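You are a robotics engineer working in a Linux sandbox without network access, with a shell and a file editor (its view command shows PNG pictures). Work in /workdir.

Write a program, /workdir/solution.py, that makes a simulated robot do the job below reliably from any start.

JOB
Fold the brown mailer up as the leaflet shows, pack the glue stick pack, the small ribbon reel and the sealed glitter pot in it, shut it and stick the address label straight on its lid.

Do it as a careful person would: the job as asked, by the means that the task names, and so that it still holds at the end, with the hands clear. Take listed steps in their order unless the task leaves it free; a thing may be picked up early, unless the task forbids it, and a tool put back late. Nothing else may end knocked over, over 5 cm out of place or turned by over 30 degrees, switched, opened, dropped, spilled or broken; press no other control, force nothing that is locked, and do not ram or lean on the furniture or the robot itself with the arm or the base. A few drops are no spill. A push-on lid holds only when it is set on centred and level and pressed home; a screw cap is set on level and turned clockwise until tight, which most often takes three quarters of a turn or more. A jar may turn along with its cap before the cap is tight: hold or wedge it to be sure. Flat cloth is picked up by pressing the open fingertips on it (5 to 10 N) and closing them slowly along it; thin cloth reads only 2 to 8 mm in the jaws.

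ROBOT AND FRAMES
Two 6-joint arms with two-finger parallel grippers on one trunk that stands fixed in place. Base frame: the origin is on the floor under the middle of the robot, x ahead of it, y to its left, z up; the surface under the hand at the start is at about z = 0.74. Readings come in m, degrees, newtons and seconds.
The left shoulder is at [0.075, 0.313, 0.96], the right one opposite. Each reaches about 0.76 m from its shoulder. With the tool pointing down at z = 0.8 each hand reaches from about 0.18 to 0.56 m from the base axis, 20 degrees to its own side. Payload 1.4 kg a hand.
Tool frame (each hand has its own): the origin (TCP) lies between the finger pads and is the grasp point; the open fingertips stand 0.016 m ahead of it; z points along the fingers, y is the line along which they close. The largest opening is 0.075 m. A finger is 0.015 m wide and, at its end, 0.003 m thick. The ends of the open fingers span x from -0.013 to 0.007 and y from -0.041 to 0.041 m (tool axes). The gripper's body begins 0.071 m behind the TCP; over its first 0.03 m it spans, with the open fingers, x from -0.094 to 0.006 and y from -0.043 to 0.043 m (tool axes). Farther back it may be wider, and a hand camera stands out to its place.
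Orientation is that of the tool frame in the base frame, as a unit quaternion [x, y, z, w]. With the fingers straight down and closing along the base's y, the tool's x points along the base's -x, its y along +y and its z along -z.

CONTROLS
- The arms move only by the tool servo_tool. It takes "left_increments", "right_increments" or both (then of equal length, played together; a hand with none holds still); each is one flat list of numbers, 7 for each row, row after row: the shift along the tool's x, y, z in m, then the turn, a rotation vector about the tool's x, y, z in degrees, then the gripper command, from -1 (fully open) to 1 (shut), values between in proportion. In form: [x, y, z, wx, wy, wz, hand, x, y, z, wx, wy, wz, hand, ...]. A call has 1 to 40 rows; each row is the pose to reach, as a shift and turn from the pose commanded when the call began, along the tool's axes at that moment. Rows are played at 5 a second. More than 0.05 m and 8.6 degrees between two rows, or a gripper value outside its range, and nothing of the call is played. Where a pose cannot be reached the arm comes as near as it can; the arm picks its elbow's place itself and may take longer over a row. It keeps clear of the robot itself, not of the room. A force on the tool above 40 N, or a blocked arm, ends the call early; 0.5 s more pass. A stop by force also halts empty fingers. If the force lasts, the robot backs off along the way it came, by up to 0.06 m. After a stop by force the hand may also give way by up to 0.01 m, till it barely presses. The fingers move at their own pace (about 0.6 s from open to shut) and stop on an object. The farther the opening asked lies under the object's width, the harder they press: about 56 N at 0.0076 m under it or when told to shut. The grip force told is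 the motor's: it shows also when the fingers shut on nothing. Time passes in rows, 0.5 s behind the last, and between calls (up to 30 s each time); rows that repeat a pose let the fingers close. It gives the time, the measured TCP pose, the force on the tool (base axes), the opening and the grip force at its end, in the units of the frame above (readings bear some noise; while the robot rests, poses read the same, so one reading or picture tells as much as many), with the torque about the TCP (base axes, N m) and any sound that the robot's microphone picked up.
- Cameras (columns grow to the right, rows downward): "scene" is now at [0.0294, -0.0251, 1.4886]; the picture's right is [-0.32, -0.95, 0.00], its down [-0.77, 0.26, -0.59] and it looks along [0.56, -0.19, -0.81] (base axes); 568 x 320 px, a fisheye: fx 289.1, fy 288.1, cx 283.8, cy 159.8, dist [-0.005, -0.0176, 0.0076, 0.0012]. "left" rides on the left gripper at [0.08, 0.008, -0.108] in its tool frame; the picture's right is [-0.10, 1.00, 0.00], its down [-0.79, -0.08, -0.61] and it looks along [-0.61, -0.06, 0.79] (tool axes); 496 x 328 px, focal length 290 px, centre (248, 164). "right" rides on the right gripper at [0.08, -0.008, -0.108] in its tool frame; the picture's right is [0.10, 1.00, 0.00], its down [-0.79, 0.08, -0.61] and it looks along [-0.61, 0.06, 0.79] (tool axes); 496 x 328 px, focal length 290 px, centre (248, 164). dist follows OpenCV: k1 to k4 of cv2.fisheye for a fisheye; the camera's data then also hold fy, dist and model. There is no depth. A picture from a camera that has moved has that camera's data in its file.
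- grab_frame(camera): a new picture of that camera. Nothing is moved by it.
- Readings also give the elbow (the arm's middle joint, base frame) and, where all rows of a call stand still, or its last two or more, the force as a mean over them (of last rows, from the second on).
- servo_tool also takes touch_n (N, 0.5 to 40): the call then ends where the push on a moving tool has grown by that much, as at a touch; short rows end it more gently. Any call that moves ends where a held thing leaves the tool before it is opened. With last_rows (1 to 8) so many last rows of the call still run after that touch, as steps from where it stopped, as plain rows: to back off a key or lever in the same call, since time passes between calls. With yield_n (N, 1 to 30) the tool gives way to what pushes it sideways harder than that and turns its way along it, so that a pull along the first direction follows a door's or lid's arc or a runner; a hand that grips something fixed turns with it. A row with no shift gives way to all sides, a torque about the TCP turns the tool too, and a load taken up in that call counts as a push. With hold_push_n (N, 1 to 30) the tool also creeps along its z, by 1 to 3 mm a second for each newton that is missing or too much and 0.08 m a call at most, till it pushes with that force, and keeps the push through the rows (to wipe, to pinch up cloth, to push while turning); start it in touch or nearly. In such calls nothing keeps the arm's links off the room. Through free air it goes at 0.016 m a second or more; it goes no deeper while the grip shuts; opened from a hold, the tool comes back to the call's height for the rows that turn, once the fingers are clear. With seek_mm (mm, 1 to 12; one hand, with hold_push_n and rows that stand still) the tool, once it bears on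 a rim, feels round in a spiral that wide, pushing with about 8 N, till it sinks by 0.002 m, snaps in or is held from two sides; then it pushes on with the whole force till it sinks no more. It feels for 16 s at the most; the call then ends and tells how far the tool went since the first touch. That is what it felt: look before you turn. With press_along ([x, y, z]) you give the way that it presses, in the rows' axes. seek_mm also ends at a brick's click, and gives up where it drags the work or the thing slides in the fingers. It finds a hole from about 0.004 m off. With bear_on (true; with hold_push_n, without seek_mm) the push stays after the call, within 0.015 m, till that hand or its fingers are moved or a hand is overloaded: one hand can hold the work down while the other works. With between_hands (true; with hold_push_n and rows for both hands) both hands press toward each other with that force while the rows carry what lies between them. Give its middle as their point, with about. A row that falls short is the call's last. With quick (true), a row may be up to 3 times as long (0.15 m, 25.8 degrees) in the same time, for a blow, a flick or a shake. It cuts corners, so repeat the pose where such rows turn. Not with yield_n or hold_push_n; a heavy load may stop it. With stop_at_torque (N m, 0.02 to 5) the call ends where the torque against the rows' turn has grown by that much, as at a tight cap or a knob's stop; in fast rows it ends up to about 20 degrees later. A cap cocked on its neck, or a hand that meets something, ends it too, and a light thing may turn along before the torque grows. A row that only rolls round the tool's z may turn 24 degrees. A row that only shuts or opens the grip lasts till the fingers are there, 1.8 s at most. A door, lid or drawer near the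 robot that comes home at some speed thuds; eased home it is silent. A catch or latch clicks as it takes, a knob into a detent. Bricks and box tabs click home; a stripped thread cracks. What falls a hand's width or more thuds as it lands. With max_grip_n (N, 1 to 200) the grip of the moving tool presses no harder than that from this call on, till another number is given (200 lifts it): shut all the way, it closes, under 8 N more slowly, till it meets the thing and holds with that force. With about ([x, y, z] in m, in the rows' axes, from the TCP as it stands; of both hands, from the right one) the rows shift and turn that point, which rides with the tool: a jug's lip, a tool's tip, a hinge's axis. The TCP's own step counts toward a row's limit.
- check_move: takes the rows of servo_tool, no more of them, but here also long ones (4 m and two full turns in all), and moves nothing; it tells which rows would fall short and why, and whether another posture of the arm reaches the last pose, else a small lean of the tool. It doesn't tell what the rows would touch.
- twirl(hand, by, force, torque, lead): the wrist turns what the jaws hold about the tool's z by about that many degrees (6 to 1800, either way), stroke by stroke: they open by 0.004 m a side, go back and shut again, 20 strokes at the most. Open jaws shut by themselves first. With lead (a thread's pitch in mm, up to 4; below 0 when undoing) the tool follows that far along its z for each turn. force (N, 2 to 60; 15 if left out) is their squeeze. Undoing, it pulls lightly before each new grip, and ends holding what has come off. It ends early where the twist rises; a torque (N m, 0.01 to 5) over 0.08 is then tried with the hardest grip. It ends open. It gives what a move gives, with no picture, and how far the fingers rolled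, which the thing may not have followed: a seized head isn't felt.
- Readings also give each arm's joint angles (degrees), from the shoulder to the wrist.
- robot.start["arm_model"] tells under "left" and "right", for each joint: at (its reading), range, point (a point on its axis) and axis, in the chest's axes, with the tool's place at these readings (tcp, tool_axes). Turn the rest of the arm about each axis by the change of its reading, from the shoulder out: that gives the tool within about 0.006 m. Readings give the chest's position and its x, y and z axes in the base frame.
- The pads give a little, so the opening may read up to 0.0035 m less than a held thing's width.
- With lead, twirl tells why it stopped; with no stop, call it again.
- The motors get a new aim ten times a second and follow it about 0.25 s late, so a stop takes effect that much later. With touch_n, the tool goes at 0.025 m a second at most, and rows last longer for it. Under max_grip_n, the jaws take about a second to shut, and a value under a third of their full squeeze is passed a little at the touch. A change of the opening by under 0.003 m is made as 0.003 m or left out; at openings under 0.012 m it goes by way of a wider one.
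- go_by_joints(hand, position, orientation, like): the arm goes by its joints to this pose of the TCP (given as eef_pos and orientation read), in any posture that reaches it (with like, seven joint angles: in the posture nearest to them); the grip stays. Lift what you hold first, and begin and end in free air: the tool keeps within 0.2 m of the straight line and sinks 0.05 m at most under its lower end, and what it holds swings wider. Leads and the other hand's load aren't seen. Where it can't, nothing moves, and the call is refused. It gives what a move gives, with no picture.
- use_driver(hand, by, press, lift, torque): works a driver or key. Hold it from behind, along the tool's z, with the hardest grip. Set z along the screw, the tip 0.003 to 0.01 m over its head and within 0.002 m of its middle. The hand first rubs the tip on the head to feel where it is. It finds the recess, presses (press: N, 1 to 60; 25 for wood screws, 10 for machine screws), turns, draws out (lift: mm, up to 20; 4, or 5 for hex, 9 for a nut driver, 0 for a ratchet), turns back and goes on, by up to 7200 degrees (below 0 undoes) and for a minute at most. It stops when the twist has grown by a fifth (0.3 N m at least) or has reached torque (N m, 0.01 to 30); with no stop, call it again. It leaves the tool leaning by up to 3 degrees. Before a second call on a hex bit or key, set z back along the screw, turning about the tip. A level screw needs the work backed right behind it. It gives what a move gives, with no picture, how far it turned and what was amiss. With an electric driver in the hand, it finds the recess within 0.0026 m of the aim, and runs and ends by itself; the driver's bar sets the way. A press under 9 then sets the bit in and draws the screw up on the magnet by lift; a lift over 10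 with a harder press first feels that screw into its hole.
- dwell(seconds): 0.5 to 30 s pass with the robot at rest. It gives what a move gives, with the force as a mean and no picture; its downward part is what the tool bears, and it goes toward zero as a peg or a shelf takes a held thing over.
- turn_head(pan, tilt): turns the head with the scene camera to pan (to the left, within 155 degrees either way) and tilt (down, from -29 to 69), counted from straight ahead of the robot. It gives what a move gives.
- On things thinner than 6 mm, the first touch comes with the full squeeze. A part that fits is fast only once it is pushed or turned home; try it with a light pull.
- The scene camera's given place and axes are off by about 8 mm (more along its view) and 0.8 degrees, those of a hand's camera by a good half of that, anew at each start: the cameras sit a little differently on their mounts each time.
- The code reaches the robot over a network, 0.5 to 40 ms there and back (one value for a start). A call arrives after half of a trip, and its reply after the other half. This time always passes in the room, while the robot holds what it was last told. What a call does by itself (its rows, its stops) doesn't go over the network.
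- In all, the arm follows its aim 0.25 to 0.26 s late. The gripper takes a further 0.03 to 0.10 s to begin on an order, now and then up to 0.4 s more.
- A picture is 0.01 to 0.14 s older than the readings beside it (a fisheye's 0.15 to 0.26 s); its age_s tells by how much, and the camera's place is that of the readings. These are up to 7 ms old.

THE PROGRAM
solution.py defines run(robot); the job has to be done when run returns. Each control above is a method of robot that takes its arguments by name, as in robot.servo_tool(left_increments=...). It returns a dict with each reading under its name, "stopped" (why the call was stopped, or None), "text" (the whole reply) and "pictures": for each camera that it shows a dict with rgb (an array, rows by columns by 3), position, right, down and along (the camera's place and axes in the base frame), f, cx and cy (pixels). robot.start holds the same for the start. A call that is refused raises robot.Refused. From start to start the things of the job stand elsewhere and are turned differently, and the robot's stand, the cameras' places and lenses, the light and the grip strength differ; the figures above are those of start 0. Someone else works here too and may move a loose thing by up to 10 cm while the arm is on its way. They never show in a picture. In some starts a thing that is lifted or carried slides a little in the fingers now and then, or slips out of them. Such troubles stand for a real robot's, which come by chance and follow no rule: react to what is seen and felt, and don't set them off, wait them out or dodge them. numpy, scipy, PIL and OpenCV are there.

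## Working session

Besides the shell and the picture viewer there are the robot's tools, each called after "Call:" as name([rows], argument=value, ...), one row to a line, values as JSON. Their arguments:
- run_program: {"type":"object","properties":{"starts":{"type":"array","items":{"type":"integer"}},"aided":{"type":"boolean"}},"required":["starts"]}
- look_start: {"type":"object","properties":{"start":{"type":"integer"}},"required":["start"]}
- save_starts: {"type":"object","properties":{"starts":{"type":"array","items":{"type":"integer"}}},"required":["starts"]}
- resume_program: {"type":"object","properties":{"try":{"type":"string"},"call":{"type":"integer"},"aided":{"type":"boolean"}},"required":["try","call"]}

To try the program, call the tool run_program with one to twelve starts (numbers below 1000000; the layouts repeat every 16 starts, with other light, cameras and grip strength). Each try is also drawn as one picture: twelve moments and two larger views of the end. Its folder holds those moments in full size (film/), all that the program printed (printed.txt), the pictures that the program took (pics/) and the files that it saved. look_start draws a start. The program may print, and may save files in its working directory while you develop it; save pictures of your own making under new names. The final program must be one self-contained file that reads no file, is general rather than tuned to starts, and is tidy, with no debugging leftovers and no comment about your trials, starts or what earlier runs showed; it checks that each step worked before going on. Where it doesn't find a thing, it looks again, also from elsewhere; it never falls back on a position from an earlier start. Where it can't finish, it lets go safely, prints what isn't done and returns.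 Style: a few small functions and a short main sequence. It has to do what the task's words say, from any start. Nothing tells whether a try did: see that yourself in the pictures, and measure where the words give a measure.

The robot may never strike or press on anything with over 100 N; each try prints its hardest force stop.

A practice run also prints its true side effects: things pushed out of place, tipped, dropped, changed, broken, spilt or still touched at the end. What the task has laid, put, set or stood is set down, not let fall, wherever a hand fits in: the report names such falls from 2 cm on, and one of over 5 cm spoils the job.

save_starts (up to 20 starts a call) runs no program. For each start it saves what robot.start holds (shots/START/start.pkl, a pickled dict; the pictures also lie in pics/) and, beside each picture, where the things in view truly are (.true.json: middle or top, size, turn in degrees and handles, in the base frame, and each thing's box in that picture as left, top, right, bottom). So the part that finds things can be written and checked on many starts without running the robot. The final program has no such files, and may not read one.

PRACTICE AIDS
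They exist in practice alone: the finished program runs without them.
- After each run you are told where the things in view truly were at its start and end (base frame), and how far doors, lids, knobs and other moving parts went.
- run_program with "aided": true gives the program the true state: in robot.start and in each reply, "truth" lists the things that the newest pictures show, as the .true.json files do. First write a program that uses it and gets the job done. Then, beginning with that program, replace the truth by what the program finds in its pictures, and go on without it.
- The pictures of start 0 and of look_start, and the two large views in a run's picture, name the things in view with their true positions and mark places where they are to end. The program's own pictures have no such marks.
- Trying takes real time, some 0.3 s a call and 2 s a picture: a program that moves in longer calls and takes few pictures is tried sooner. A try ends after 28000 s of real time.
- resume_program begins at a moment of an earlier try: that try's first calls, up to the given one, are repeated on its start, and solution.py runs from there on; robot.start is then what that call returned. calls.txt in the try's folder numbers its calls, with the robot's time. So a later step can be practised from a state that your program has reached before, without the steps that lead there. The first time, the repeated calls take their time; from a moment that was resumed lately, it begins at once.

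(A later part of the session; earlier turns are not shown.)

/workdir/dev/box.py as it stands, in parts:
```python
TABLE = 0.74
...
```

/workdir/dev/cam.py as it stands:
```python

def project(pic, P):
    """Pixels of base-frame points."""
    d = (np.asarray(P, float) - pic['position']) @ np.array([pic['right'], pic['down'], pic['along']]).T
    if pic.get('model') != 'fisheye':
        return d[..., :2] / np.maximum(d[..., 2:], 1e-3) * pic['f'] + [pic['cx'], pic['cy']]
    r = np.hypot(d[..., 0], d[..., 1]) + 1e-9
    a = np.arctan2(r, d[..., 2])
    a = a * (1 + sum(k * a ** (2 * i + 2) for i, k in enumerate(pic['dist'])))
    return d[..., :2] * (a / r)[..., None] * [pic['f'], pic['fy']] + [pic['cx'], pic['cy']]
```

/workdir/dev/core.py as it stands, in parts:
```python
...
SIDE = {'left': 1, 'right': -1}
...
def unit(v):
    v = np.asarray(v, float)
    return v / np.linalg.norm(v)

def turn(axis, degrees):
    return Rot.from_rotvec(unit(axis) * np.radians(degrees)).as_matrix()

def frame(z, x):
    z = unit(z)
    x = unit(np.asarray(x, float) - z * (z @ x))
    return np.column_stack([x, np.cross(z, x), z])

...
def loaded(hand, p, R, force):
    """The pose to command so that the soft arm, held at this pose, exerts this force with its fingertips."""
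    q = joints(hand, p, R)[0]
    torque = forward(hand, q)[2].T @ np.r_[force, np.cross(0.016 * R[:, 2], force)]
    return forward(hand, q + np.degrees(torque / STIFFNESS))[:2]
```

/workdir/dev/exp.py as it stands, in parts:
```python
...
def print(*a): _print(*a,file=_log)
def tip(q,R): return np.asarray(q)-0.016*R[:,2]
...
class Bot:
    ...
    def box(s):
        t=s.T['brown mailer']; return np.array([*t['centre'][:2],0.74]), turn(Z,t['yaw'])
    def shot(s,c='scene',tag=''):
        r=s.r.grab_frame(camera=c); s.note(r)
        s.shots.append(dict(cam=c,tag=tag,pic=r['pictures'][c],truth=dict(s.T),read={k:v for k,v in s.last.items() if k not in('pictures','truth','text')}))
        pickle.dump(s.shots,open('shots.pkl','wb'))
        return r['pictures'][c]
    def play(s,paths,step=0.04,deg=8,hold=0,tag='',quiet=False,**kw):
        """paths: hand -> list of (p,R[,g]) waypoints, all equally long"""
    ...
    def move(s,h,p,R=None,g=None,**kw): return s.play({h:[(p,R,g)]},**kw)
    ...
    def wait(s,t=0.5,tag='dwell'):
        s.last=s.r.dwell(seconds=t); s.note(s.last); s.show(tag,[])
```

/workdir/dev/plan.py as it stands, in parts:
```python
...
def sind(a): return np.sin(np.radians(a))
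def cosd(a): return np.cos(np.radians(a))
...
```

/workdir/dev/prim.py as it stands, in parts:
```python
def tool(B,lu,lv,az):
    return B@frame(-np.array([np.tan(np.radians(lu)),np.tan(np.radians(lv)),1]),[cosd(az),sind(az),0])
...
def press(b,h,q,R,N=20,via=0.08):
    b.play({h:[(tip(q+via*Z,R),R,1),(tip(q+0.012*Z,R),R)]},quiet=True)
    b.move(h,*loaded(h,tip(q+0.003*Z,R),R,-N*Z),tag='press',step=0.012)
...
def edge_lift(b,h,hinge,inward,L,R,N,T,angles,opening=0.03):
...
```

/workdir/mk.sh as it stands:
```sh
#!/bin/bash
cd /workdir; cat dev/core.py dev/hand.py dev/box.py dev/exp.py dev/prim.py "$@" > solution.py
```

```bash
cd /workdir; cat dev/e13.py; cat runs/016_start14/log.txt | head -40; python3 -c "
import json
d=json.load(open('shots/14/pics/000_scene.true.json')) if __import__('os').path.exists('shots/14/pics/000_scene.true.json') else None
print(json.dumps(d)[:3500])"; ls shots/14 shots/14/pics
```

```text
def run(robot):
    b=Bot(robot)
    robot.turn_head(pan=0,tilt=62); b.shot()
    o,B=b.box(); U,V=B[:,0],B[:,1]
    P=lambda u,v,w: o+B@[u,v,w]
    RH=frame(-Z-0.7*U,-V)
    b.play({'right':[(tip(P(0.03,0.0,0.10),RH),RH,1)],'left':[(tip(P(-0.17,0,0.1),frame(-Z,-V)),frame(-Z,-V),-1)]},tag='a')
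    b.move('right',tip(P(0.03,0.0,0.01),RH),quiet=True)
    b.move('right',*loaded('right',tip(P(0.03,0.0,0.003),RH),RH,-28*Z),tag='press',step=0.01)
    h='left'
    for tilt,N in ((6,8),(6,12),(0,10),(12,10)):
        o,B=b.box(); U,V=B[:,0],B[:,1]
        Rr=turn(V,-tilt)@frame(-Z,-V)
        f=-Rr[:,1] if Rr[:,1]@U>0 else Rr[:,1]
        at=lambda q: tip(q,Rr)-0.0375*f
        b.move(h,at(P(-0.208,0.025,0.03)),Rr,quiet=True)
        b.move(h,at(P(-0.208,0.025,0.01)),Rr,quiet=True)
        b.move(h,at(P(-0.208,0.025,-0.006)),quiet=True,step=0.005)
        z=(b.pose(h)[0]+0.016*Rr[:,2]+0.0375*f)[2]-0.74; print('z',z)
        b.move(h,at(P(-0.208,0.025,z)),quiet=True)
        b.move(h,at(P(-0.192,0.025,z-0.001)),quiet=True,step=0.003)
        b.move(h,*loaded(h,at(P(-0.197,0.025,z)),Rr,N*U-1*Z),tag='push',step=0.01)
        for a in (10,20,30,40,50,60,75,90):
            def e(a): return cosd(a)*U-sind(a)*Z
            q=P(-0.1415,0.025,z)-0.0065*e(a*.5)-0.049*e(a)
            d=e(a*0.8)
            b.move(h,*loaded(h,at(q),Rr,N*d+0.5*Z),tag=f'a{a}',step=0.01)
            if a>10 and b.T['brown mailer left inner wall']['now']<1: break
        b.move(h,at(P(-0.22,0.025,0.09)),Rr,tag='off')
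        if b.T['brown mailer left wall top']['now']>4: break
    b.shot(h)
    b.wait(10); b.wait(20)
[a] r: (29 1 102) e(-1 1 2) F(-0 -1 1) l: (-172 -1 100) e(-2 -1 0) F(-1 -2 -0) | (380 -17 741) -87.0 t0 
[press] r: (35 -7 -1) e(-56 38 75) F(-0 -1 29) | (380 -17 741) -87.0 t0 
z -0.0008321676984293092
[push] l: (-156 27 3) e(-35 -6 -7) F(-7 -1 2) | (380 -17 741) -87.0 t0 
[a10] l: (-156 27 8) e(-36 -6 -12) F(-6 -0 -1) | (380 -17 741) -87.0 t0 Louter=2
[a20] l: (-155 27 16) e(-36 -5 -11) F(-6 -0 -1) | (380 -17 741) -87.0 t0 Linner=3 Louter=3 Ltop=3
[a30] l: (-154 27 22) e(-35 -4 -10) F(-7 0 -1) | (380 -17 741) -87.0 t0 Linner=6 Louter=3 Ltop=6
[a40] l: (-152 26 27) e(-35 -3 -9) F(-6 1 0) | (380 -17 741) -87.0 t0 Linner=10 Louter=3 Ltop=10
[a50] l: (-149 26 33) e(-34 -2 -7) F(-7 0 1) | (380 -17 741) -87.0 t0 Linner=13 Louter=4 Ltop=13
[a60] l: (-147 26 36) e(-34 -1 -6) F(-7 -0 2) | (380 -17 741) -87.0 t0 Linner=15 Louter=4 Ltop=16
[a75] l: (-114 22 45) e(-6 -3 1) F(-1 -1 1) | (380 -17 741) -87.0 t0 Linner=-1 Ltop=4
[off] l: (-182 26 91) e(1 1 -3) F(1 0 -0) | (380 -17 741) -87.0 t0 Linner=-1 Ltop=4
z -0.0008321676984293092
[push] l: (-154 26 4) e(-53 -9 -13) F(-11 -0 0) | (380 -17 741) -87.0 t0 Linner=-1 Ltop=4
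[a10] l: (-154 27 10) e(-53 -8 -16) F(-9 0 0) | (380 -17 741) -87.0 t0 Linner=2 Ltop=7
[a20] l: (-153 27 18) e(-51 -7 -12) F(-9 -4 2) | (380 -17 741) -87.0 t0 Linner=7 Ltop=12
[a30] l: (-151 27 23) e(-49 -6 -11) F(-8 1 2) | (380 -17 741) -87.0 t0 Linner=9 Ltop=15
[a40] l: (-148 26 28) e(-46 -4 -8) F(-9 2 2) | (380 -17 741) -87.0 t0 Linner=13 Ltop=19
[a50] l: (-146 26 31) e(-44 -3 -7) F(-9 -1 3) | (380 -17 741) -87.0 t0 Linner=15 Ltop=21
[a60] l: (-142 26 36) e(-40 -1 -3) F(-8 0 3) | (380 -17 741) -87.0 t0 Linner=21 Ltop=23
[a75] l: (-134 26 42) e(-33 1 4) F(-7 -1 5) | (380 -17 741) -87.0 t0 Linner=32 Ltop=24
[a90] l: (-133 26 41) e(-31 4 8) F(-5 3 4) | (380 -17 741) -87.0 t0 Linner=35 Ltop=24
[off] l: (-182 28 92) e(1 3 -2) F(1 2 -1) | (380 -17 741) -87.0 t0 Linner=13 Ltop=8
[dwell] | (380 -17 741) -87.0 t0 Linner=13 Ltop=8
[dwell] | (380 -17 741) -87.0 t0 Linner=13 Ltop=8
{"time_s": 0.0, "things": [{"name": "brown mailer", "centre": [0.38, -0.017, 0.741], "size": [0.176, 0.103, 0.003], "yaw": -87.0, "tilt": 0, "foot_top_z": [0.74, 0.743], "box": [306, 123, 372, 172]}, {"name": "glue stick pack", "centre": [0.333, 0.278, 0.761], "size": [0.104, 0.028, 0.018], "yaw": 171.0, "tilt": 0, "foot_top_z": [0.752, 0.77], "box": [222, 108, 250, 144]}, {"name": "brown mailer inside", "top": [0.384, -0.017, 0.743], "size": [0.132, 0.076], "yaw": -87.0}, {"name": "small ribbon reel", "centre": [0.367, 0.35, 0.764], "size": [0.054, 0.054, 0.024], "yaw": -15.0, "tilt": 0, "foot_top_z": [0.752, 0.776], "box": [209, 99, 229, 119]}, {"name": "sealed glitter pot", "centre": [0.476, 0.353, 0.765], "size": [0.04, 0.04, 0.026], "yaw": -123.0, "tilt": 0, "foot_top_z": [0.752, 0.778], "box": [226, 73, 240, 88]}, {"name": "address label", "centre": [0.352, -0.329, 0.815], "size": [0.05, 0.075, 0.0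], "yaw": -85.0, "tilt": 0, "foot_top_z": [0.815, 0.816], "box": [439, 167, 456, 197]}, {"name": "brown mailer right front ear", "centre": [0.31, -0.128, 0.741], "handles": [[0.314, -0.145, 0.741]], "moves": "turns", "axis": [-1.0, -0.06, 0.0], "pivot": [0.306, -0.106, 0.741], "now": -0.0, "shut_open": [90.0, 0.0], "box": [362, 172, 381, 190]}, {"name": "brown mailer front wall", "centre": [0.302, -0.022, 0.741], "moves": "turns", "axis": [-0.06, 1.0, 0.0], "pivot": [0.328, -0.02, 0.741], "now": 0.0, "shut_open": [90.0, 0.0], "box": [301, 155, 366, 190]}, {"name": "brown mailer right outer wall", "centre": [0.387, -0.132, 0.741], "moves": "turns", "axis": [-1.0, -0.06, 0.0], "pivot": [0.385, -0.105, 0.741], "now": -0.0, "shut_open": [90.0, 0.0], "box": [367, 139, 389, 178]}, {"name": "brown mailer right wall top", "centre": [0.388, -0.162, 0.741], "moves": "turns", "axis": [-1.0, -0.06, 0.0], "pivot": [0.388, -0.158, 0.741], "now": -0.0, "shut_open": [90.0, 0.0]}, {"name": "brown mailer right inner wall", "centre": [0.39, -0.191, 0.741], "handles": [[0.391, -0.209, 0.741]], "moves": "turns", "axis": [-1.0, -0.06, 0.0], "pivot": [0.388, -0.165, 0.741], "now": -0.0, "shut_open": [90.0, 0.0], "box": [387, 146, 406, 180]}, {"name": "brown mailer right back ear", "centre": [0.463, -0.12, 0.741], "handles": [[0.46, -0.137, 0.741]], "moves": "turns", "axis": [-1.0, -0.06, 0.0], "pivot": [0.463, -0.097, 0.741], "now": 0.0, "shut_open": [90.0, 0.0], "box": [371, 124, 388, 142]}, {"name": "brown mailer back wall", "centre": [0.458, -0.012, 0.741], "moves": "turns", "axis": [0.06, -1.0, 0.0], "pivot": [0.431, -0.014, 0.741], "now": -0.0, "shut_open": [90.0, 0.0], "box": [315, 108, 374, 140]}, {"name": "brown mailer left front ear", "centre": [0.297, 0.086, 0.741], "handles": [[0.3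, 0.103, 0.741]], "moves": "turns", "axis": [1.0, 0.06, 0.0], "pivot": [0.296, 0.063, 0.741], "now": -0.0, "shut_open": [90.0, 0.0], "box": [286, 152, 306, 172]}, {"name": "brown mailer left outer wall", "centre": [0.373, 0.098, 0.741], "moves": "turns", "axis": [1.0, 0.06, 0.0], "pivot": [0.375, 0.071, 0.741], "now": -0.0, "shut_open": [90.0, 0.0], "box": [286, 118, 314, 155]}, {"name": "brown mailer left inner wall", "centre": [0.37, 0.157, 0.741], "handles": [[0.369, 0.175, 0.741]], "moves": "turns", "axis": [1.0, 0.06, 0.0], "pivot": [0.371, 0.131, 0.741], "now": -0.0, "shut_open": [90.0, 0.0], "box": [268, 116, 294, 148]}]}
shots/14:
pics
start.pkl

shots/14/pics:
000_left.json
000_left.png
000_left.true.json
000_right.json
000_right.png
000_right.true.json
000_scene.json
000_scene.png
000_scene.true.json
```

```bash
cd /workdir; cat > dev/e17.py <<'EOF'
def run(robot):
    b=Bot(robot)
    robot.turn_head(pan=0,tilt=62); b.shot()
    o,B=b.box(); U,V=B[:,0],B[:,1]
    P=lambda u,v,w: o+B@[u,v,w]
    RB=tool(B,-35,0,270); q=P(-0.06,0.0,0)
    R=tool(B,6,0,270); h='right'
    b.play({'left':[(tip(q+0.12*Z,RB),RB,1)],'right':[(tip(P(0.12,-0.071,0.12),R),R,0)]},quiet=True)
    press(b,'left',q,RB,25)
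    hinge=P(0.085,-0.071,0.0)
    edge_lift(b,h,hinge,-U,0.044,R,7,2,(10,20,30,40,50,60),opening=0.05)
    name='brown mailer right front ear'
    f=U if True else 0
    f=R[:,1]*np.sign(R[:,1]@U)
    at=lambda q: tip(q,R)-0.025*f
    def pos(a,r=0.028,off=0.0015):
        return hinge+0.0015*Z+r*(cosd(a)*U+sind(a)*Z)+off*(sind(a)*U-cosd(a)*Z)
    def go(a,F=2.5,**k):
        b.move(h,*loaded(h,at(pos(a)),R,F*(-sind(a)*U+cosd(a)*Z)),step=0.01,**k)
    def bend(top,hold=0,F=2.5):
        a0=b.T[name]['now']
        L=0.044
        if a0<60:
            b.move(h,at(hinge+(L+0.012)*cosd(a0)*U+0.07*Z),R,quiet=True)
            b.move(h,at(hinge+(L+0.012)*cosd(a0)*U+max(0.003,L*sind(a0)-0.012)*Z),R,quiet=True)
            for a in np.arange(a0,75,12):
                b.move(h,*loaded(h,at(hinge+L*cosd(a)*U+max(0.003,L*sind(a)-0.012)*Z),R,-2*U),quiet=True)
        else:
            b.move(h,at(hinge+0.035*U+0.07*Z),R,quiet=True)
            b.move(h,at(hinge+0.035*U+0.028*Z),R,quiet=True)
        for a in np.arange(90,top,15): go(a,quiet=True)
        go(top,F,tag=f'bent{top}')
        if hold: b.wait(hold)
        for a in np.arange(top-15,80,-15): go(a,1,quiet=True)
        b.move(h,at(hinge+0.055*U+0.028*Z),R,quiet=True,step=0.015)
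        b.wait(1,tag='free')
    bend(95); bend(120); bend(120); bend(120,20); bend(150); bend(170); bend(178,0,8); bend(178,20,15)
    b.wait(30); b.shot('right')
EOF
./mk.sh dev/e17.py
```

```text
(no output)
```

Call:
run_program(starts=[14], aided=true)

```text
start 14: the program ran to its end; ended at 194 s after 129 calls; force stops 0; side effects: order box is still touched; order box right front ear is still touched; picture: runs/021_start14/film.png
truly, at the start (base frame, m): brown mailer middle [0.38, -0.017, 0.741], turned -87.0 degrees; glue stick pack middle [0.333, 0.278, 0.761], turned 171.0 degrees; brown mailer inside top [0.384, -0.017, 0.743], turned -87.0 degrees; small ribbon reel middle [0.367, 0.35, 0.764], turned -15.0 degrees; sealed glitter pot middle [0.476, 0.353, 0.765], turned -123.0 degrees; address label middle [0.352, -0.329, 0.815], turned -85.0 degrees; brown mailer right front ear middle [0.31, -0.128, 0.741], turned to -0.0 degrees (shut 90.0, open 0.0); brown mailer front wall middle [0.302, -0.022, 0.741], turned to 0.0 degrees (shut 90.0, open 0.0); brown mailer right outer wall middle [0.387, -0.132, 0.741], turned to -0.0 degrees (shut 90.0, open 0.0); brown mailer right wall top middle [0.388, -0.162, 0.741], turned to -0.0 degrees (shut 90.0, open 0.0); brown mailer right inner wall middle [0.39, -0.191, 0.741], turned to -0.0 degrees (shut 90.0, open 0.0); brown mailer right back ear middle [0.463, -0.12, 0.741], turned to 0.0 degrees (shut 90.0, open 0.0); brown mailer back wall middle [0.458, -0.012, 0.741], turned to -0.0 degrees (shut 90.0, open 0.0); brown mailer left front ear middle [0.297, 0.086, 0.741], turned to -0.0 degrees (shut 90.0, open 0.0); brown mailer left outer wall middle [0.373, 0.098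, 0.741], turned to -0.0 degrees (shut 90.0, open 0.0); brown mailer left inner wall middle [0.37, 0.157, 0.741], turned to -0.0 degrees (shut 90.0, open 0.0)
truly, at the end (base frame, m): brown mailer middle [0.38, -0.018, 0.741], turned -87.0 degrees; glue stick pack middle [0.333, 0.278, 0.761], turned 171.0 degrees; brown mailer inside top [0.384, -0.017, 0.743], turned -87.0 degrees; small ribbon reel middle [0.367, 0.35, 0.764], turned -15.0 degrees; sealed glitter pot middle [0.476, 0.353, 0.765], turned -123.0 degrees; address label middle [0.352, -0.329, 0.815], turned -85.0 degrees; brown mailer right front ear middle [0.308, -0.112, 0.763], turned to 77.3 degrees (shut 90.0, open 0.0); brown mailer left outer wall middle [0.373, 0.097, 0.742], turned to 0.2 degrees (shut 90.0, open 0.0); brown mailer left wall top middle [0.372, 0.127, 0.742], turned to -0.0 degrees (shut 90.0, open 0.0); brown mailer right outer wall middle [0.386, -0.132, 0.742], turned to 0.0 degrees (shut 90.0, open 0.0); brown mailer left front ear middle [0.297, 0.085, 0.742], turned to 0.1 degrees (shut 90.0, open 0.0); brown mailer left back ear middle [0.45, 0.094, 0.742], turned to 0.1 degrees (shut 90.0, open 0.0); brown mailer right wall top middle [0.388, -0.162, 0.742], turned to -0.0 degrees (shut 90.0, open 0.0); brown mailer right inner wall middle [0.389, -0.191, 0.742], turned to -0.0 degrees (shut 90.0, open 0.0); brown mailer left inner wall middle [0.37, 0.156, 0.742], turned to -0.0 degrees (shut 90.0, open 0.0); brown mailer front wall middle [0.302, -0.022, 0.742], turned to 0.0 degrees (shut 90.0, open 0.0)
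truly, parts that move: brown mailer right front ear turns from 90 (shut) to 0 (open) degrees: -0 at the start, -0 to 172 on the way, 77.3 at the end; brown mailer front wall turns from 90 (shut) to 0 (open) degrees: 0 at the start, 0 to 0.1 on the way, 0 at the end; brown mailer right outer wall turns from 90 (shut) to 0 (open) degrees: -0 at the start, -0 to -0 on the way, 0 at the end; brown mailer right wall top turns from 90 (shut) to 0 (open) degrees: -0 at the start, -0 to -0 on the way, -0 at the end; brown mailer right inner wall turns from 90 (shut) to 0 (open) degrees: -0 at the start, -0 to -0 on the way, -0 at the end; brown mailer right back ear turns from 90 (shut) to 0 (open) degrees: 0 at the start, 0 to 0 on the way, 0 at the end; brown mailer back wall turns from 90 (shut) to 0 (open) degrees: -0 at the start, -0 to -0 on the way, 0 at the end; brown mailer left front ear turns from 90 (shut) to 0 (open) degrees: -0 at the start, -0 to 0.1 on the way, 0.1 at the end
```

```bash
cd /workdir; cat runs/021*/log.txt
```

```text
[press] l: (-67 -3 1) e(55 38 68) F(-2 -1 27) | (380 -17 741) -87.0 t0 
z -0.0005255619075836826
[slide] r: (105 -71 2) e(6 0 1) F(3 -0 2) | (380 -17 741) -87.0 t0 
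[push] r: (103 -70 3) e(31 -10 -6) F(6 1 3) | (380 -17 741) -87.0 t0 
[a10] r: (103 -71 6) e(32 -10 -12) F(6 1 -0) | (380 -17 741) -87.0 t0 Rfrontear=4
[a20] r: (102 -71 14) e(34 -10 -11) F(7 -0 -1) | (380 -17 741) -87.0 t0 Rfrontear=13
[a30] r: (100 -71 19) e(34 -9 -10) F(7 -0 0) | (380 -17 741) -87.0 t0 Rfrontear=20
[a40] r: (97 -71 26) e(32 -8 -7) F(6 -0 1) | (380 -17 741) -87.0 t0 Rfrontear=29
[a50] r: (95 -71 30) e(31 -7 -6) F(7 0 2) | (380 -17 741) -87.0 t0 Rfrontear=36
[a60] r: (91 -71 35) e(29 -6 -3) F(5 -0 4) | (380 -17 741) -87.0 t0 Rfrontear=43
[ease52] r: (93 -71 34) e(23 -5 -2) F(2 2 1) | (380 -17 741) -87.0 t0 Rfrontear=41
[ease44] r: (96 -71 30) e(18 -4 -2) F(4 1 1) | (380 -17 741) -87.0 t0 Rfrontear=36
[ease36] r: (100 -70 27) e(12 -2 0) F(1 2 -1) | (380 -17 741) -87.0 t0 Rfrontear=31
[ease] r: (101 -71 27) e(4 0 -2) F(-1 -1 -2) | (380 -17 741) -87.0 t0 Rfrontear=18
[off] r: (111 -69 38) e(-1 2 -2) F(1 -1 -0) | (380 -17 741) -87.0 t0 Rfrontear=18
[bent95] r: (55 -69 34) e(8 -2 -1) F(3 -3 1) | (380 -17 741) -87.0 t0 Rfrontear=100
[free] | (380 -17 741) -87.0 t0 Rfrontear=49
[bent120] r: (42 -68 31) e(5 0 2) F(1 0 2) | (380 -17 741) -87.0 t0 Rfrontear=125
[free] | (380 -17 741) -87.0 t0 Rfrontear=63
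[bent120] r: (42 -68 30) e(5 -0 1) F(1 -2 0) | (380 -17 741) -87.0 t0 Rfrontear=126
[free] | (380 -17 741) -87.0 t0 Rfrontear=66
[bent120] r: (42 -68 30) e(5 0 1) F(2 -3 1) | (380 -17 741) -87.0 t0 Rfrontear=126
[dwell] | (380 -17 741) -87.0 t0 Rfrontear=127
[free] | (380 -17 741) -87.0 t0 Rfrontear=75
[bent150] r: (33 -68 20) e(1 2 3) F(0 -0 1) | (380 -17 741) -87.0 t0 Rfrontear=154
[free] | (380 -17 741) -87.0 t0 Rfrontear=76
[bent170] r: (32 -69 10) e(-1 2 4) F(-1 1 2) | (380 -17 741) -87.0 t0 Rfrontear=172
[free] | (380 -17 741) -87.0 t0 Rfrontear=75
[bent178] r: (32 -71 9) e(-9 5 17) F(0 -1 8) | (380 -17 741) -87.0 t0 Rfrontear=172
[free] | (380 -17 741) -87.0 t0 Rfrontear=77
[bent178] r: (32 -69 9) e(-16 11 29) F(-0 -0 16) | (380 -17 741) -87.0 t0 Rfrontear=172
[dwell] | (380 -17 741) -87.0 t0 Rfrontear=172
[free] | (380 -17 741) -87.0 t0 Rfrontear=78
[dwell] | (380 -18 741) -87.0 t0 Rfrontear=77
```

```bash
cd /workdir; sed -e 's/opening=0.05)/opening=0.075)/; s/-0.025\*f/-0.0375*f/; s/hinge+0.055\*U+0.028\*Z/hinge+0.04*U+0.028*Z/' dev/e17.py | python3 -c "
import sys
s=sys.stdin.read()
s=s.replace('        if hold: b.wait(hold)\n','        for k in range(int(np.ceil(hold/30))): robot.dwell(seconds=min(hold,30))\n')
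s=s.replace('bend(95); bend(120); bend(120); bend(120,20); bend(150); bend(170); bend(178,0,8); bend(178,20,15)','for t in (0,5,10,30,60,120): bend(95,t)\n    for t in (0,10,30): bend(120,t)\n    for t in (0,10): bend(150,t)\n    for t in (0,10): bend(172,t,5)')
s=s.replace(\"tag=f'bent{top}'\",\"tag=f'bent{top} {hold}s'\")
print(s)" > dev/e18.py; ./mk.sh dev/e18.py
```

```text
(no output)
```

Call:
run_program(starts=[14], aided=true)

```text
start 14: the program ran to its end; ended at 475 s after 167 calls; force stops 0; side effects: order box is still touched; picture: runs/022_start14/film.png
truly, at the start (base frame, m): brown mailer middle [0.38, -0.017, 0.741], turned -87.0 degrees; glue stick pack middle [0.333, 0.278, 0.761], turned 171.0 degrees; brown mailer inside top [0.384, -0.017, 0.743], turned -87.0 degrees; small ribbon reel middle [0.367, 0.35, 0.764], turned -15.0 degrees; sealed glitter pot middle [0.476, 0.353, 0.765], turned -123.0 degrees; address label middle [0.352, -0.329, 0.815], turned -85.0 degrees; brown mailer right front ear middle [0.31, -0.128, 0.741], turned to -0.0 degrees (shut 90.0, open 0.0); brown mailer front wall middle [0.302, -0.022, 0.741], turned to 0.0 degrees (shut 90.0, open 0.0); brown mailer right outer wall middle [0.387, -0.132, 0.741], turned to -0.0 degrees (shut 90.0, open 0.0); brown mailer right wall top middle [0.388, -0.162, 0.741], turned to -0.0 degrees (shut 90.0, open 0.0); brown mailer right inner wall middle [0.39, -0.191, 0.741], turned to -0.0 degrees (shut 90.0, open 0.0); brown mailer right back ear middle [0.463, -0.12, 0.741], turned to 0.0 degrees (shut 90.0, open 0.0); brown mailer back wall middle [0.458, -0.012, 0.741], turned to -0.0 degrees (shut 90.0, open 0.0); brown mailer left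 front ear middle [0.297, 0.086, 0.741], turned to -0.0 degrees (shut 90.0, open 0.0); brown mailer left outer wall middle [0.373, 0.098, 0.741], turned to -0.0 degrees (shut 90.0, open 0.0); brown mailer left inner wall middle [0.37, 0.157, 0.741], turned to -0.0 degrees (shut 90.0, open 0.0)
truly, at the end (base frame, m): brown mailer middle [0.38, -0.019, 0.741], turned -87.0 degrees; glue stick pack middle [0.333, 0.278, 0.761], turned 171.0 degrees; brown mailer inside top [0.384, -0.018, 0.743], turned -87.0 degrees; small ribbon reel middle [0.367, 0.35, 0.764], turned -15.0 degrees; sealed glitter pot middle [0.476, 0.353, 0.765], turned -123.0 degrees; address label middle [0.352, -0.329, 0.815], turned -85.0 degrees; brown mailer right front ear middle [0.307, -0.102, 0.763], turned to 103.6 degrees (shut 90.0, open 0.0); brown mailer left outer wall middle [0.374, 0.096, 0.742], turned to 0.2 degrees (shut 90.0, open 0.0); brown mailer left wall top middle [0.372, 0.126, 0.742], turned to -0.0 degrees (shut 90.0, open 0.0); brown mailer left front ear middle [0.298, 0.084, 0.742], turned to 0.1 degrees (shut 90.0, open 0.0); brown mailer left back ear middle [0.451, 0.092, 0.742], turned to 0.1 degrees (shut 90.0, open 0.0); brown mailer right outer wall middle [0.386, -0.134, 0.742], turned to -0.0 degrees (shut 90.0, open 0.0); brown mailer front wall middle [0.302, -0.023, 0.742], turned to 0.0 degrees (shut 90.0, open 0.0); brown mailer right wall top middle [0.387, -0.163, 0.742], turned to -0.0 degrees (shut 90.0, open 0.0); brown mailer left inner wall middle [0.371, 0.155, 0.742], turned to -0.0 degrees (shut 90.0, open 0.0); brown mailer back wall middle [0.458, -0.015, 0.741], turned to 0.0 degrees (shut 90.0, open 0.0)
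truly, parts that move: brown mailer right front ear turns from 90 (shut) to 0 (open) degrees: -0 at the start, -0 to 172 on the way, 103.6 at the end; brown mailer front wall turns from 90 (shut) to 0 (open) degrees: 0 at the start, 0 to 0.1 on the way, 0 at the end; brown mailer right outer wall turns from 90 (shut) to 0 (open) degrees: -0 at the start, -0 to -0 on the way, -0 at the end; brown mailer right wall top turns from 90 (shut) to 0 (open) degrees: -0 at the start, -0 to -0 on the way, -0 at the end; brown mailer right inner wall turns from 90 (shut) to 0 (open) degrees: -0 at the start, -0 to -0 on the way, -0 at the end; brown mailer right back ear turns from 90 (shut) to 0 (open) degrees: 0 at the start, 0 to 0 on the way, 0 at the end; brown mailer back wall turns from 90 (shut) to 0 (open) degrees: -0 at the start, -0 to -0 on the way, 0 at the end; brown mailer left front ear turns from 90 (shut) to 0 (open) degrees: -0 at the start, -0 to 0.1 on the way, 0.1 at the end
```

```bash
cd /workdir; tail -n +14 runs/022*/log.txt | cut -c1-150
```

```text
[ease] r: (90 -72 28) e(4 -1 -2) F(-0 -0 -1) | (380 -17 741) -87.0 t0 Rfrontear=18
[off] r: (100 -69 39) e(-0 2 -2) F(-0 1 -0) | (380 -17 741) -87.0 t0 Rfrontear=18
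[bent95 0s] r: (42 -69 36) e(8 -3 -0) F(2 -2 -0) | (380 -17 741) -87.0 t0 Rfrontear=100
[free] | (380 -17 741) -87.0 t0 Rfrontear=49
[bent95 5s] r: (40 -68 37) e(6 -1 1) F(3 -1 0) | (380 -17 741) -87.0 t0 Rfrontear=105
[free] | (380 -17 741) -87.0 t0 Rfrontear=60
[bent95 10s] r: (40 -68 35) e(7 -1 -1) F(3 -2 0) | (380 -17 741) -87.0 t0 Rfrontear=105
[free] | (380 -17 741) -87.0 t0 Rfrontear=62
[bent95 30s] r: (40 -68 35) e(7 -2 -1) F(2 -1 1) | (380 -17 741) -87.0 t0 Rfrontear=105
[free] | (380 -17 741) -87.0 t0 Rfrontear=62
[bent95 60s] r: (39 -68 35) e(6 -1 -1) F(2 0 -0) | (380 -17 741) -87.0 t0 Rfrontear=107
[free] | (380 -17 741) -87.0 t0 Rfrontear=64
[bent95 120s] r: (39 -68 37) e(5 -2 0) F(2 -1 0) | (380 -17 741) -87.0 t0 Rfrontear=107
[free] | (380 -18 741) -87.0 t0 Rfrontear=65
[bent120 0s] r: (30 -68 31) e(7 -1 -0) F(2 -1 0) | (380 -18 741) -87.0 t0 Rfrontear=126
[free] | (380 -18 741) -87.0 t0 Rfrontear=69
[bent120 10s] r: (29 -69 31) e(6 -1 1) F(2 -1 1) | (380 -18 741) -87.0 t0 Rfrontear=128
[free] | (380 -18 741) -87.0 t0 Rfrontear=76
[bent120 30s] r: (28 -69 31) e(5 -1 0) F(2 -2 1) | (380 -18 741) -87.0 t0 Rfrontear=129
[free] | (380 -18 741) -87.0 t0 Rfrontear=78
[bent150 0s] r: (20 -69 20) e(1 1 2) F(2 -1 1) | (380 -18 741) -87.0 t0 Rfrontear=155
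[free] | (380 -18 741) -87.0 t0 Rfrontear=84
[bent150 10s] r: (20 -69 20) e(2 1 2) F(0 -0 1) | (380 -18 741) -87.0 t0 Rfrontear=155
[free] | (380 -18 741) -87.0 t0 Rfrontear=93
[bent172 0s] r: (19 -69 11) e(-3 4 9) F(2 -3 6) | (380 -18 741) -87.0 t0 Rfrontear=172
[free] | (380 -18 741) -87.0 t0 Rfrontear=99
[bent172 10s] r: (19 -70 11) e(-3 3 9) F(4 -2 6) | (380 -18 741) -87.0 t0 Rfrontear=172
[free] | (380 -19 741) -87.0 t0 Rfrontear=104
[dwell] | (380 -19 741) -87.0 t0 Rfrontear=104
```

```bash
cd /workdir
cat dev/edges.py; python3 dev/edges.py
```

```text
import pickle,json,sys
exec(open('/workdir/dev/core.py').read()); exec(open('/workdir/dev/cam.py').read())
tiles=[]
for s in range(16):
    st=pickle.load(open(f'shots/{s}/start.pkl','rb')); pic=st['pictures']['scene']
    T={t['name']:t for t in json.load(open(f'shots/{s}/pics/000_scene.true.json'))['things']}
    xs=np.arange(0.80,0.05,-0.003); ys=np.arange(0.62,-0.62,-0.003)
    P=np.stack([*np.meshgrid(xs,ys,indexing='ij'),np.full((len(xs),len(ys)),0.74)],-1)
    px=project(pic,P).astype(np.float32)
    im=cv2.remap(pic['rgb'][...,::-1].copy(),px[...,0],px[...,1],cv2.INTER_LINEAR)
    im=np.clip(255*(im/255.)**0.7,0,255).astype(np.uint8)
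    for x in (0.15,0.2,0.25,0.3):
        r=int((0.8-x)/0.003); im[r,::6]=(0,0,255)
    m=T['brown mailer']; cv2.putText(im,f"{s} {m['centre'][:2]} {m['yaw']}",(3,14),0,0.5,(0,255,255),1)
    tiles.append(im)
cv2.imwrite('v/a.png',np.vstack([np.hstack(tiles[i:i+4]) for i in range(0,16,4)]))
```

View /workdir/v/a.png

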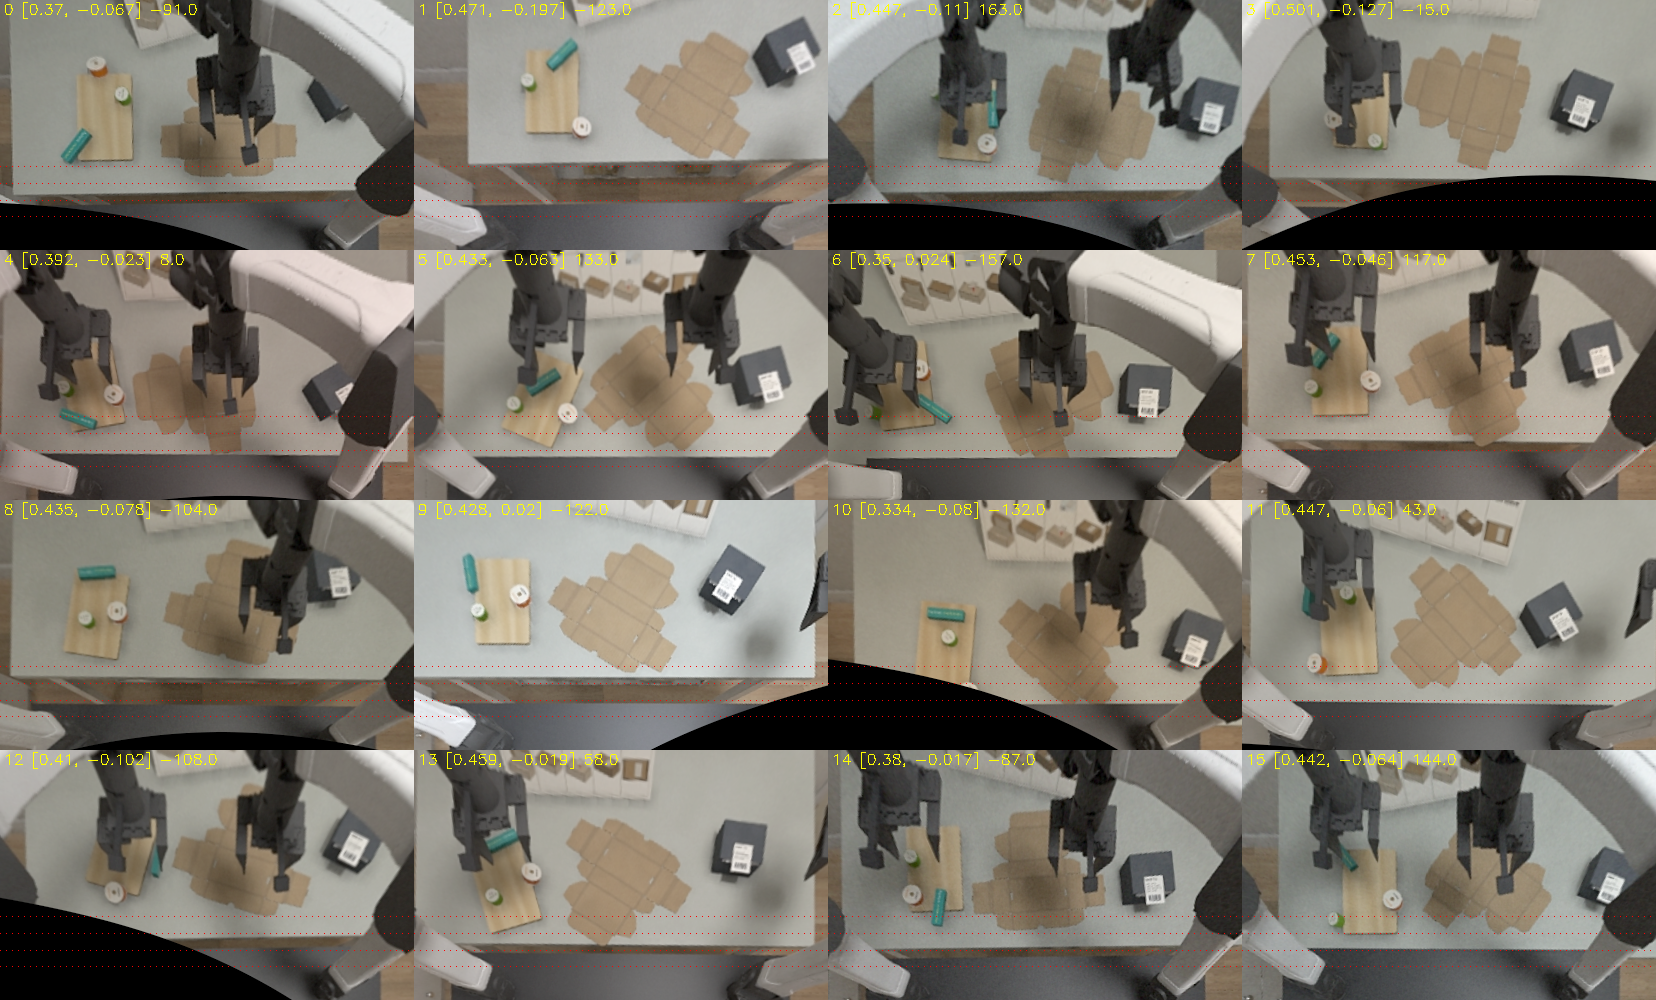

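```bash
cd /workdir
cat > dev/prim2.py <<'EOF'
def wrap(a): return (a+180)%360-180
def towards(h,q,lean):
    back=unit(np.r_[0.06-q[0],0.3*SIDE[h]-q[1],0])
    return frame(-Z-np.tan(np.radians(lean))*back,np.cross(Z,back)*SIDE[h])
def drag(b,xy,yaw,N=6):
    for k in range(4):
        o,B=b.box(); d=wrap(yaw-b.T['brown mailer']['yaw'])
        if abs(d)<4 and np.linalg.norm(o[:2]-xy)<0.01: return
        d=np.clip(d,-80,80); c0=o+0.02*B[:,1]; c1=np.r_[xy,TABLE]+0.02*turn(Z,yaw)[:,1]
        def at(h,t,w,f):
            q=c0+(c1-c0)*t+turn(Z,d*(t-0.5))@Y*0.09*SIDE[h]+w*Z
            R=towards(h,q,30)
            return (*loaded(h,tip(q,R),R,-f*Z),1)
        b.play({h:[at(h,0,0.1,0),at(h,0,0.012,0)] for h in SIDE},quiet=True)
        b.play({h:[at(h,0,0.003,N)] for h in SIDE},step=0.01,tag='down')
        b.play({h:[at(h,t,0.003,N) for t in np.linspace(0,1,13)] for h in SIDE},step=0.015,tag='dragged')
        b.play({h:[at(h,1,0.01,0),at(h,1,0.1,0)] for h in SIDE},tag='up')
        b.shot()
EOF
cat > dev/e19.py <<'EOF'
def run(robot):
    b=Bot(robot)
    robot.turn_head(pan=0,tilt=62); b.shot()
    drag(b,np.array([0.385,0.07]),-175)
    o,B=b.box(); U,V=B[:,0],B[:,1]
    P=lambda u,v,w: o+B@[u,v,w]
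    RB=tool(B,0,-50,0); q=P(0,-0.015,0)
    R=tool(B,0,6,0); h='right'
    b.play({'left':[(tip(q+0.1*Z,RB),RB,1)],'right':[(tip(P(0,0.24,0.1),R),R,0)]},quiet=True)
    press(b,'left',q,RB,18)
    hinge=P(0,0.0515,0)
    edge_lift(b,h,hinge,-V,0.2,R,3.5,1.3,(10,20,30,40,50,60,70),opening=0.04)
    b.shot()
    def at(a,r=0.075,F=0):
        R=tool(B,0,np.interp(a,[60,140],[55,10]),0)
        n=-sind(a)*V+cosd(a)*Z
        return (*loaded(h,tip(hinge+0.0015*Z+r*(cosd(a)*V+sind(a)*Z)-0.004*n,R),R,F*n),1)
    R=at(10)[1]
    b.play({h:[(tip(P(0,0.27,0.1),R),R,1),(tip(P(0,0.25,0.02),R),R,1)]},tag='under')
    b.play({h:[at(15,0.15)]},tag='in',step=0.02)
    b.play({h:[at(25,0.1)]},tag='in',step=0.02)
    for a in (40,60,80,100,120,140): b.play({h:[at(a-10,F=3),at(a,F=3.5)]},tag=f'p{a}',step=0.015)
    b.wait(8); b.shot()
    b.play({h:[at(a,F=(a-80)/20) for a in range(130,60,-10)]},tag='back',step=0.015)
    b.move(h,tip(P(0,0.2,0.1),R),R,tag='off'); b.shot()
EOF
sed -i 's#dev/prim.py#dev/prim.py dev/prim2.py#' mk.sh; ./mk.sh dev/e19.py
```

```text
(no output)
```

Call:
run_program(starts=[9], aided=true)

```text
start 9: the program crashed; ended at 53 s after 36 calls; force stops 0; side effects: order box is still touched; picture: runs/023_start9/film.png
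truly, at the start (base frame, m): brown mailer middle [0.428, 0.02, 0.741], turned -122.0 degrees; glue stick pack middle [0.567, 0.437, 0.757], turned -169.0 degrees; brown mailer inside top [0.431, 0.018, 0.743], turned -122.0 degrees; small ribbon reel middle [0.495, 0.286, 0.764], turned 36.0 degrees; sealed glitter pot middle [0.448, 0.405, 0.765], turned 146.0 degrees; address label middle [0.488, -0.289, 0.815], turned -122.0 degrees; label feeder middle [0.527, -0.314, 0.777], turned -122.0 degrees; brown mailer right inner wall middle [0.336, -0.128, 0.741], turned to -0.0 degrees (shut 90.0, open 0.0); brown mailer right wall top middle [0.351, -0.103, 0.741], turned to -0.0 degrees (shut 90.0, open 0.0); order parts board middle [0.49, 0.346, 0.746], turned -90.0 degrees; brown mailer right back ear middle [0.436, -0.112, 0.741], turned to 0.0 degrees (shut 90.0, open 0.0); brown mailer right outer wall middle [0.367, -0.078, 0.741], turned to -0.0 degrees (shut 90.0, open 0.0); brown mailer right lid wing middle [0.509, -0.144, 0.741], turned to 0.0 degrees (shut 90.0, open 0.0); brown mailer right front ear middle [0.306, -0.031, 0.741], turned to -0.0 degrees (shut 90.0, open 0.0)
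truly, at the end (base frame, m): brown mailer middle [0.396, 0.058, 0.741], turned -160.0 degrees; glue stick pack middle [0.567, 0.437, 0.757], turned -169.0 degrees; brown mailer inside top [0.397, 0.054, 0.743], turned -160.0 degrees; small ribbon reel middle [0.495, 0.286, 0.764], turned 36.0 degrees; sealed glitter pot middle [0.448, 0.405, 0.765], turned 146.0 degrees; address label middle [0.488, -0.289, 0.815], turned -122.0 degrees; brown mailer front wall middle [0.37, 0.131, 0.742], turned to 0.1 degrees (shut 90.0, open 0.0); brown mailer right front ear middle [0.269, 0.094, 0.742], turned to 0.2 degrees (shut 90.0, open 0.0); brown mailer right outer wall middle [0.288, 0.019, 0.742], turned to 0.0 degrees (shut 90.0, open 0.0); brown mailer back wall middle [0.422, -0.016, 0.741], turned to -0.0 degrees (shut 90.0, open 0.0); brown mailer left front ear middle [0.471, 0.166, 0.742], turned to 0.1 degrees (shut 90.0, open 0.0); brown mailer left outer wall middle [0.504, 0.097, 0.742], turned to 0.1 degrees (shut 90.0, open 0.0); brown mailer right wall top middle [0.26, 0.009, 0.742], turned to 0.1 degrees (shut 90.0, open 0.0); brown mailer right back ear middle [0.321, -0.05, 0.742], turned to 0.1 degrees (shut 90.0, open 0.0); brown mailer left wall top middle [0.532, 0.107, 0.742], turned to -0.0 degrees (shut 90.0, open 0.0); brown mailer left back ear middle [0.523, 0.022, 0.742], turned to 0.1 degrees (shut 90.0, open 0.0)
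truly, parts that move: brown mailer right inner wall turns from 90 (shut) to 0 (open) degrees: -0 at the start, -0 to -0 on the way, 0 at the end; brown mailer right wall top turns from 90 (shut) to 0 (open) degrees: -0 at the start, -0 to 0.1 on the way, 0.1 at the end; brown mailer right back ear turns from 90 (shut) to 0 (open) degrees: 0 at the start, 0 to 0.1 on the way, 0.1 at the end; brown mailer right outer wall turns from 90 (shut) to 0 (open) degrees: -0 at the start, -0 to -0 on the way, 0 at the end; brown mailer right lid wing turns from 90 (shut) to 0 (open) degrees: 0 at the start, 0 to 0.1 on the way, 0.1 at the end; brown mailer right front ear turns from 90 (shut) to 0 (open) degrees: -0 at the start, -0 to 0.2 on the way, 0.2 at the end; brown mailer front wall turns from 90 (shut) to 0 (open) degrees: 0 at the start, 0 to 0.1 on the way, 0.1 at the end; brown mailer back wall turns from 90 (shut) to 0 (open) degrees: -0 at the start, -0 to 15.4 on the way, -0 at the end
Traceback (most recent call last):
  File "solution.py", line 263, in run
    edge_lift(b,h,hinge,-V,0.2,R,3.5,1.3,(10,20,30,40,50,60,70),opening=0.04)
    ~~~~~~~~~^^^^^^^^^^^^^^^^^^^^^^^^^^^^^^^^^^^^^^^^^^^^^^^^^^^^^^^^^^^^^^^^
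  File "solution.py", line 229, in edge_lift
    b.move(h,*loaded(h,at(hinge+z*Z-L*e(a)),R,N*e(a)+T*min(1,a/20)*e(a-90)),tag=f'a{a}',step=0.012)
              ~~~~~~^^^^^^^^^^^^^^^^^^^^^^^^^^^^^^^^^^^^^^^^^^^^^^^^^^^^^^^
  File "solution.py", line 58, in loaded
    torque = forward(hand, q)[2].T @ np.r_[force, np.cross(0.016 * R[:, 2], force)]
             ~~~~~~~^^^^^^^^^
  File "solution.py", line 45, in forward
    for (offset, axis, zero), angle in zip(links, q):
                                       ~~~^^^^^^^^^^
TypeError: 'NoneType' object is not iterable
```

```bash
cd /workdir; cat runs/023*/log.txt | cut -c1-190
```

```text
[down] l: (-46 -72 -5) e(1 14 15) F(0 -4 6) r: (62 87 -9) e(-13 6 17) F(5 -2 6) | (428 20 741) -122.0 t0 
[dragged] l: (-55 -69 -5) e(1 15 15) F(3 -2 6) r: (103 32 -8) e(-21 11 11) F(-2 1 0) | (410 43 741) -141.0 t0 
[up] l: (-65 -59 99) e(1 0 -1) F(1 0 -2) r: (98 21 96) e(2 2 -4) F(0 -1 -1) | (411 43 742) -142.0 t0 
[down] l: (-26 -80 -5) e(-4 10 14) F(0 -3 9) r: (50 103 -9) e(-14 1 15) F(0 -1 5) | (411 43 741) -142.0 t0 
[dragged] l: (-32 -81 -5) e(1 13 14) F(1 -0 3) r: (84 69 -8) e(-22 7 11) F(-2 2 0) | (403 50 741) -151.0 t0 
[up] l: (-47 -74 99) e(1 -1 -1) F(-1 0 -2) r: (83 58 96) e(5 2 -4) F(2 0 -2) | (404 50 742) -152.0 t0 
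[down] l: (-17 -79 -5) e(-7 11 13) F(1 -2 8) r: (42 108 -9) e(-14 -2 14) F(0 0 5) | (404 50 741) -152.0 t0 
[dragged] l: (-21 -79 -5) e(-2 15 13) F(5 -2 7) r: (67 89 -9) e(-24 4 11) F(-1 1 1) | (398 56 741) -157.0 t0 
[up] l: (-35 -74 99) e(1 -0 -1) F(1 -0 -1) r: (65 76 95) e(1 -0 -4) F(-0 -0 -2) | (399 56 742) -158.0 t0 
[down] l: (-11 -80 -5) e(-8 9 13) F(2 -2 6) r: (40 112 -9) e(-11 -3 14) F(4 0 7) | (399 56 741) -158.0 t0 
[dragged] l: (-13 -81 -5) e(-2 14 13) F(2 1 5) r: (57 97 -9) e(-24 3 11) F(-1 -0 1) | (396 58 741) -160.0 t0 
[up] l: (-29 -75 97) e(2 0 -3) F(-1 1 -2) r: (54 86 98) e(-0 3 -2) F(-1 -0 -2) | (396 58 742) -160.0 t0 
[press] l: (7 -27 -5) e(-23 39 54) F(1 -5 19) | (396 58 741) -160.0 t0 
z -0.0006029195912454766
[slide] r: (-2 233 1) e(-1 7 1) F(-0 1 0) | (396 58 741) -160.0 t0 
[push] r: (-1 233 2) e(-3 19 2) F(1 4 2) | (396 58 741) -160.0 t0 
[a10] r: (-1 230 30) e(-2 21 -7) F(0 3 0) | (396 58 741) -160.0 t0 back=5 lid=4
[a20] r: (-2 222 66) e(-2 22 -5) F(-5 3 0) | (396 58 741) -160.0 t0 back=10 lid=11 tuckflap=3
[a30] r: (-2 208 95) e(-3 23 -6) F(-5 4 0) | (396 58 741) -160.0 t0 back=14 lid=17 tuckflap=5
[a40] r: (-2 186 123) e(-3 20 -5) F(1 3 -0) | (396 58 741) -160.0 t0 back=14 lid=31 tuckflap=5
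[a50] r: (-2 156 146) e(-2 13 -5) F(5 3 -1) | (396 58 741) -160.0 t0 back=15 lid=45 tuckflap=5
!! margin right -2.5
[a60] r: (2 119 167) e(2 3 -2) F(-3 -1 1) | (396 58 741) -160.0 t0 
```

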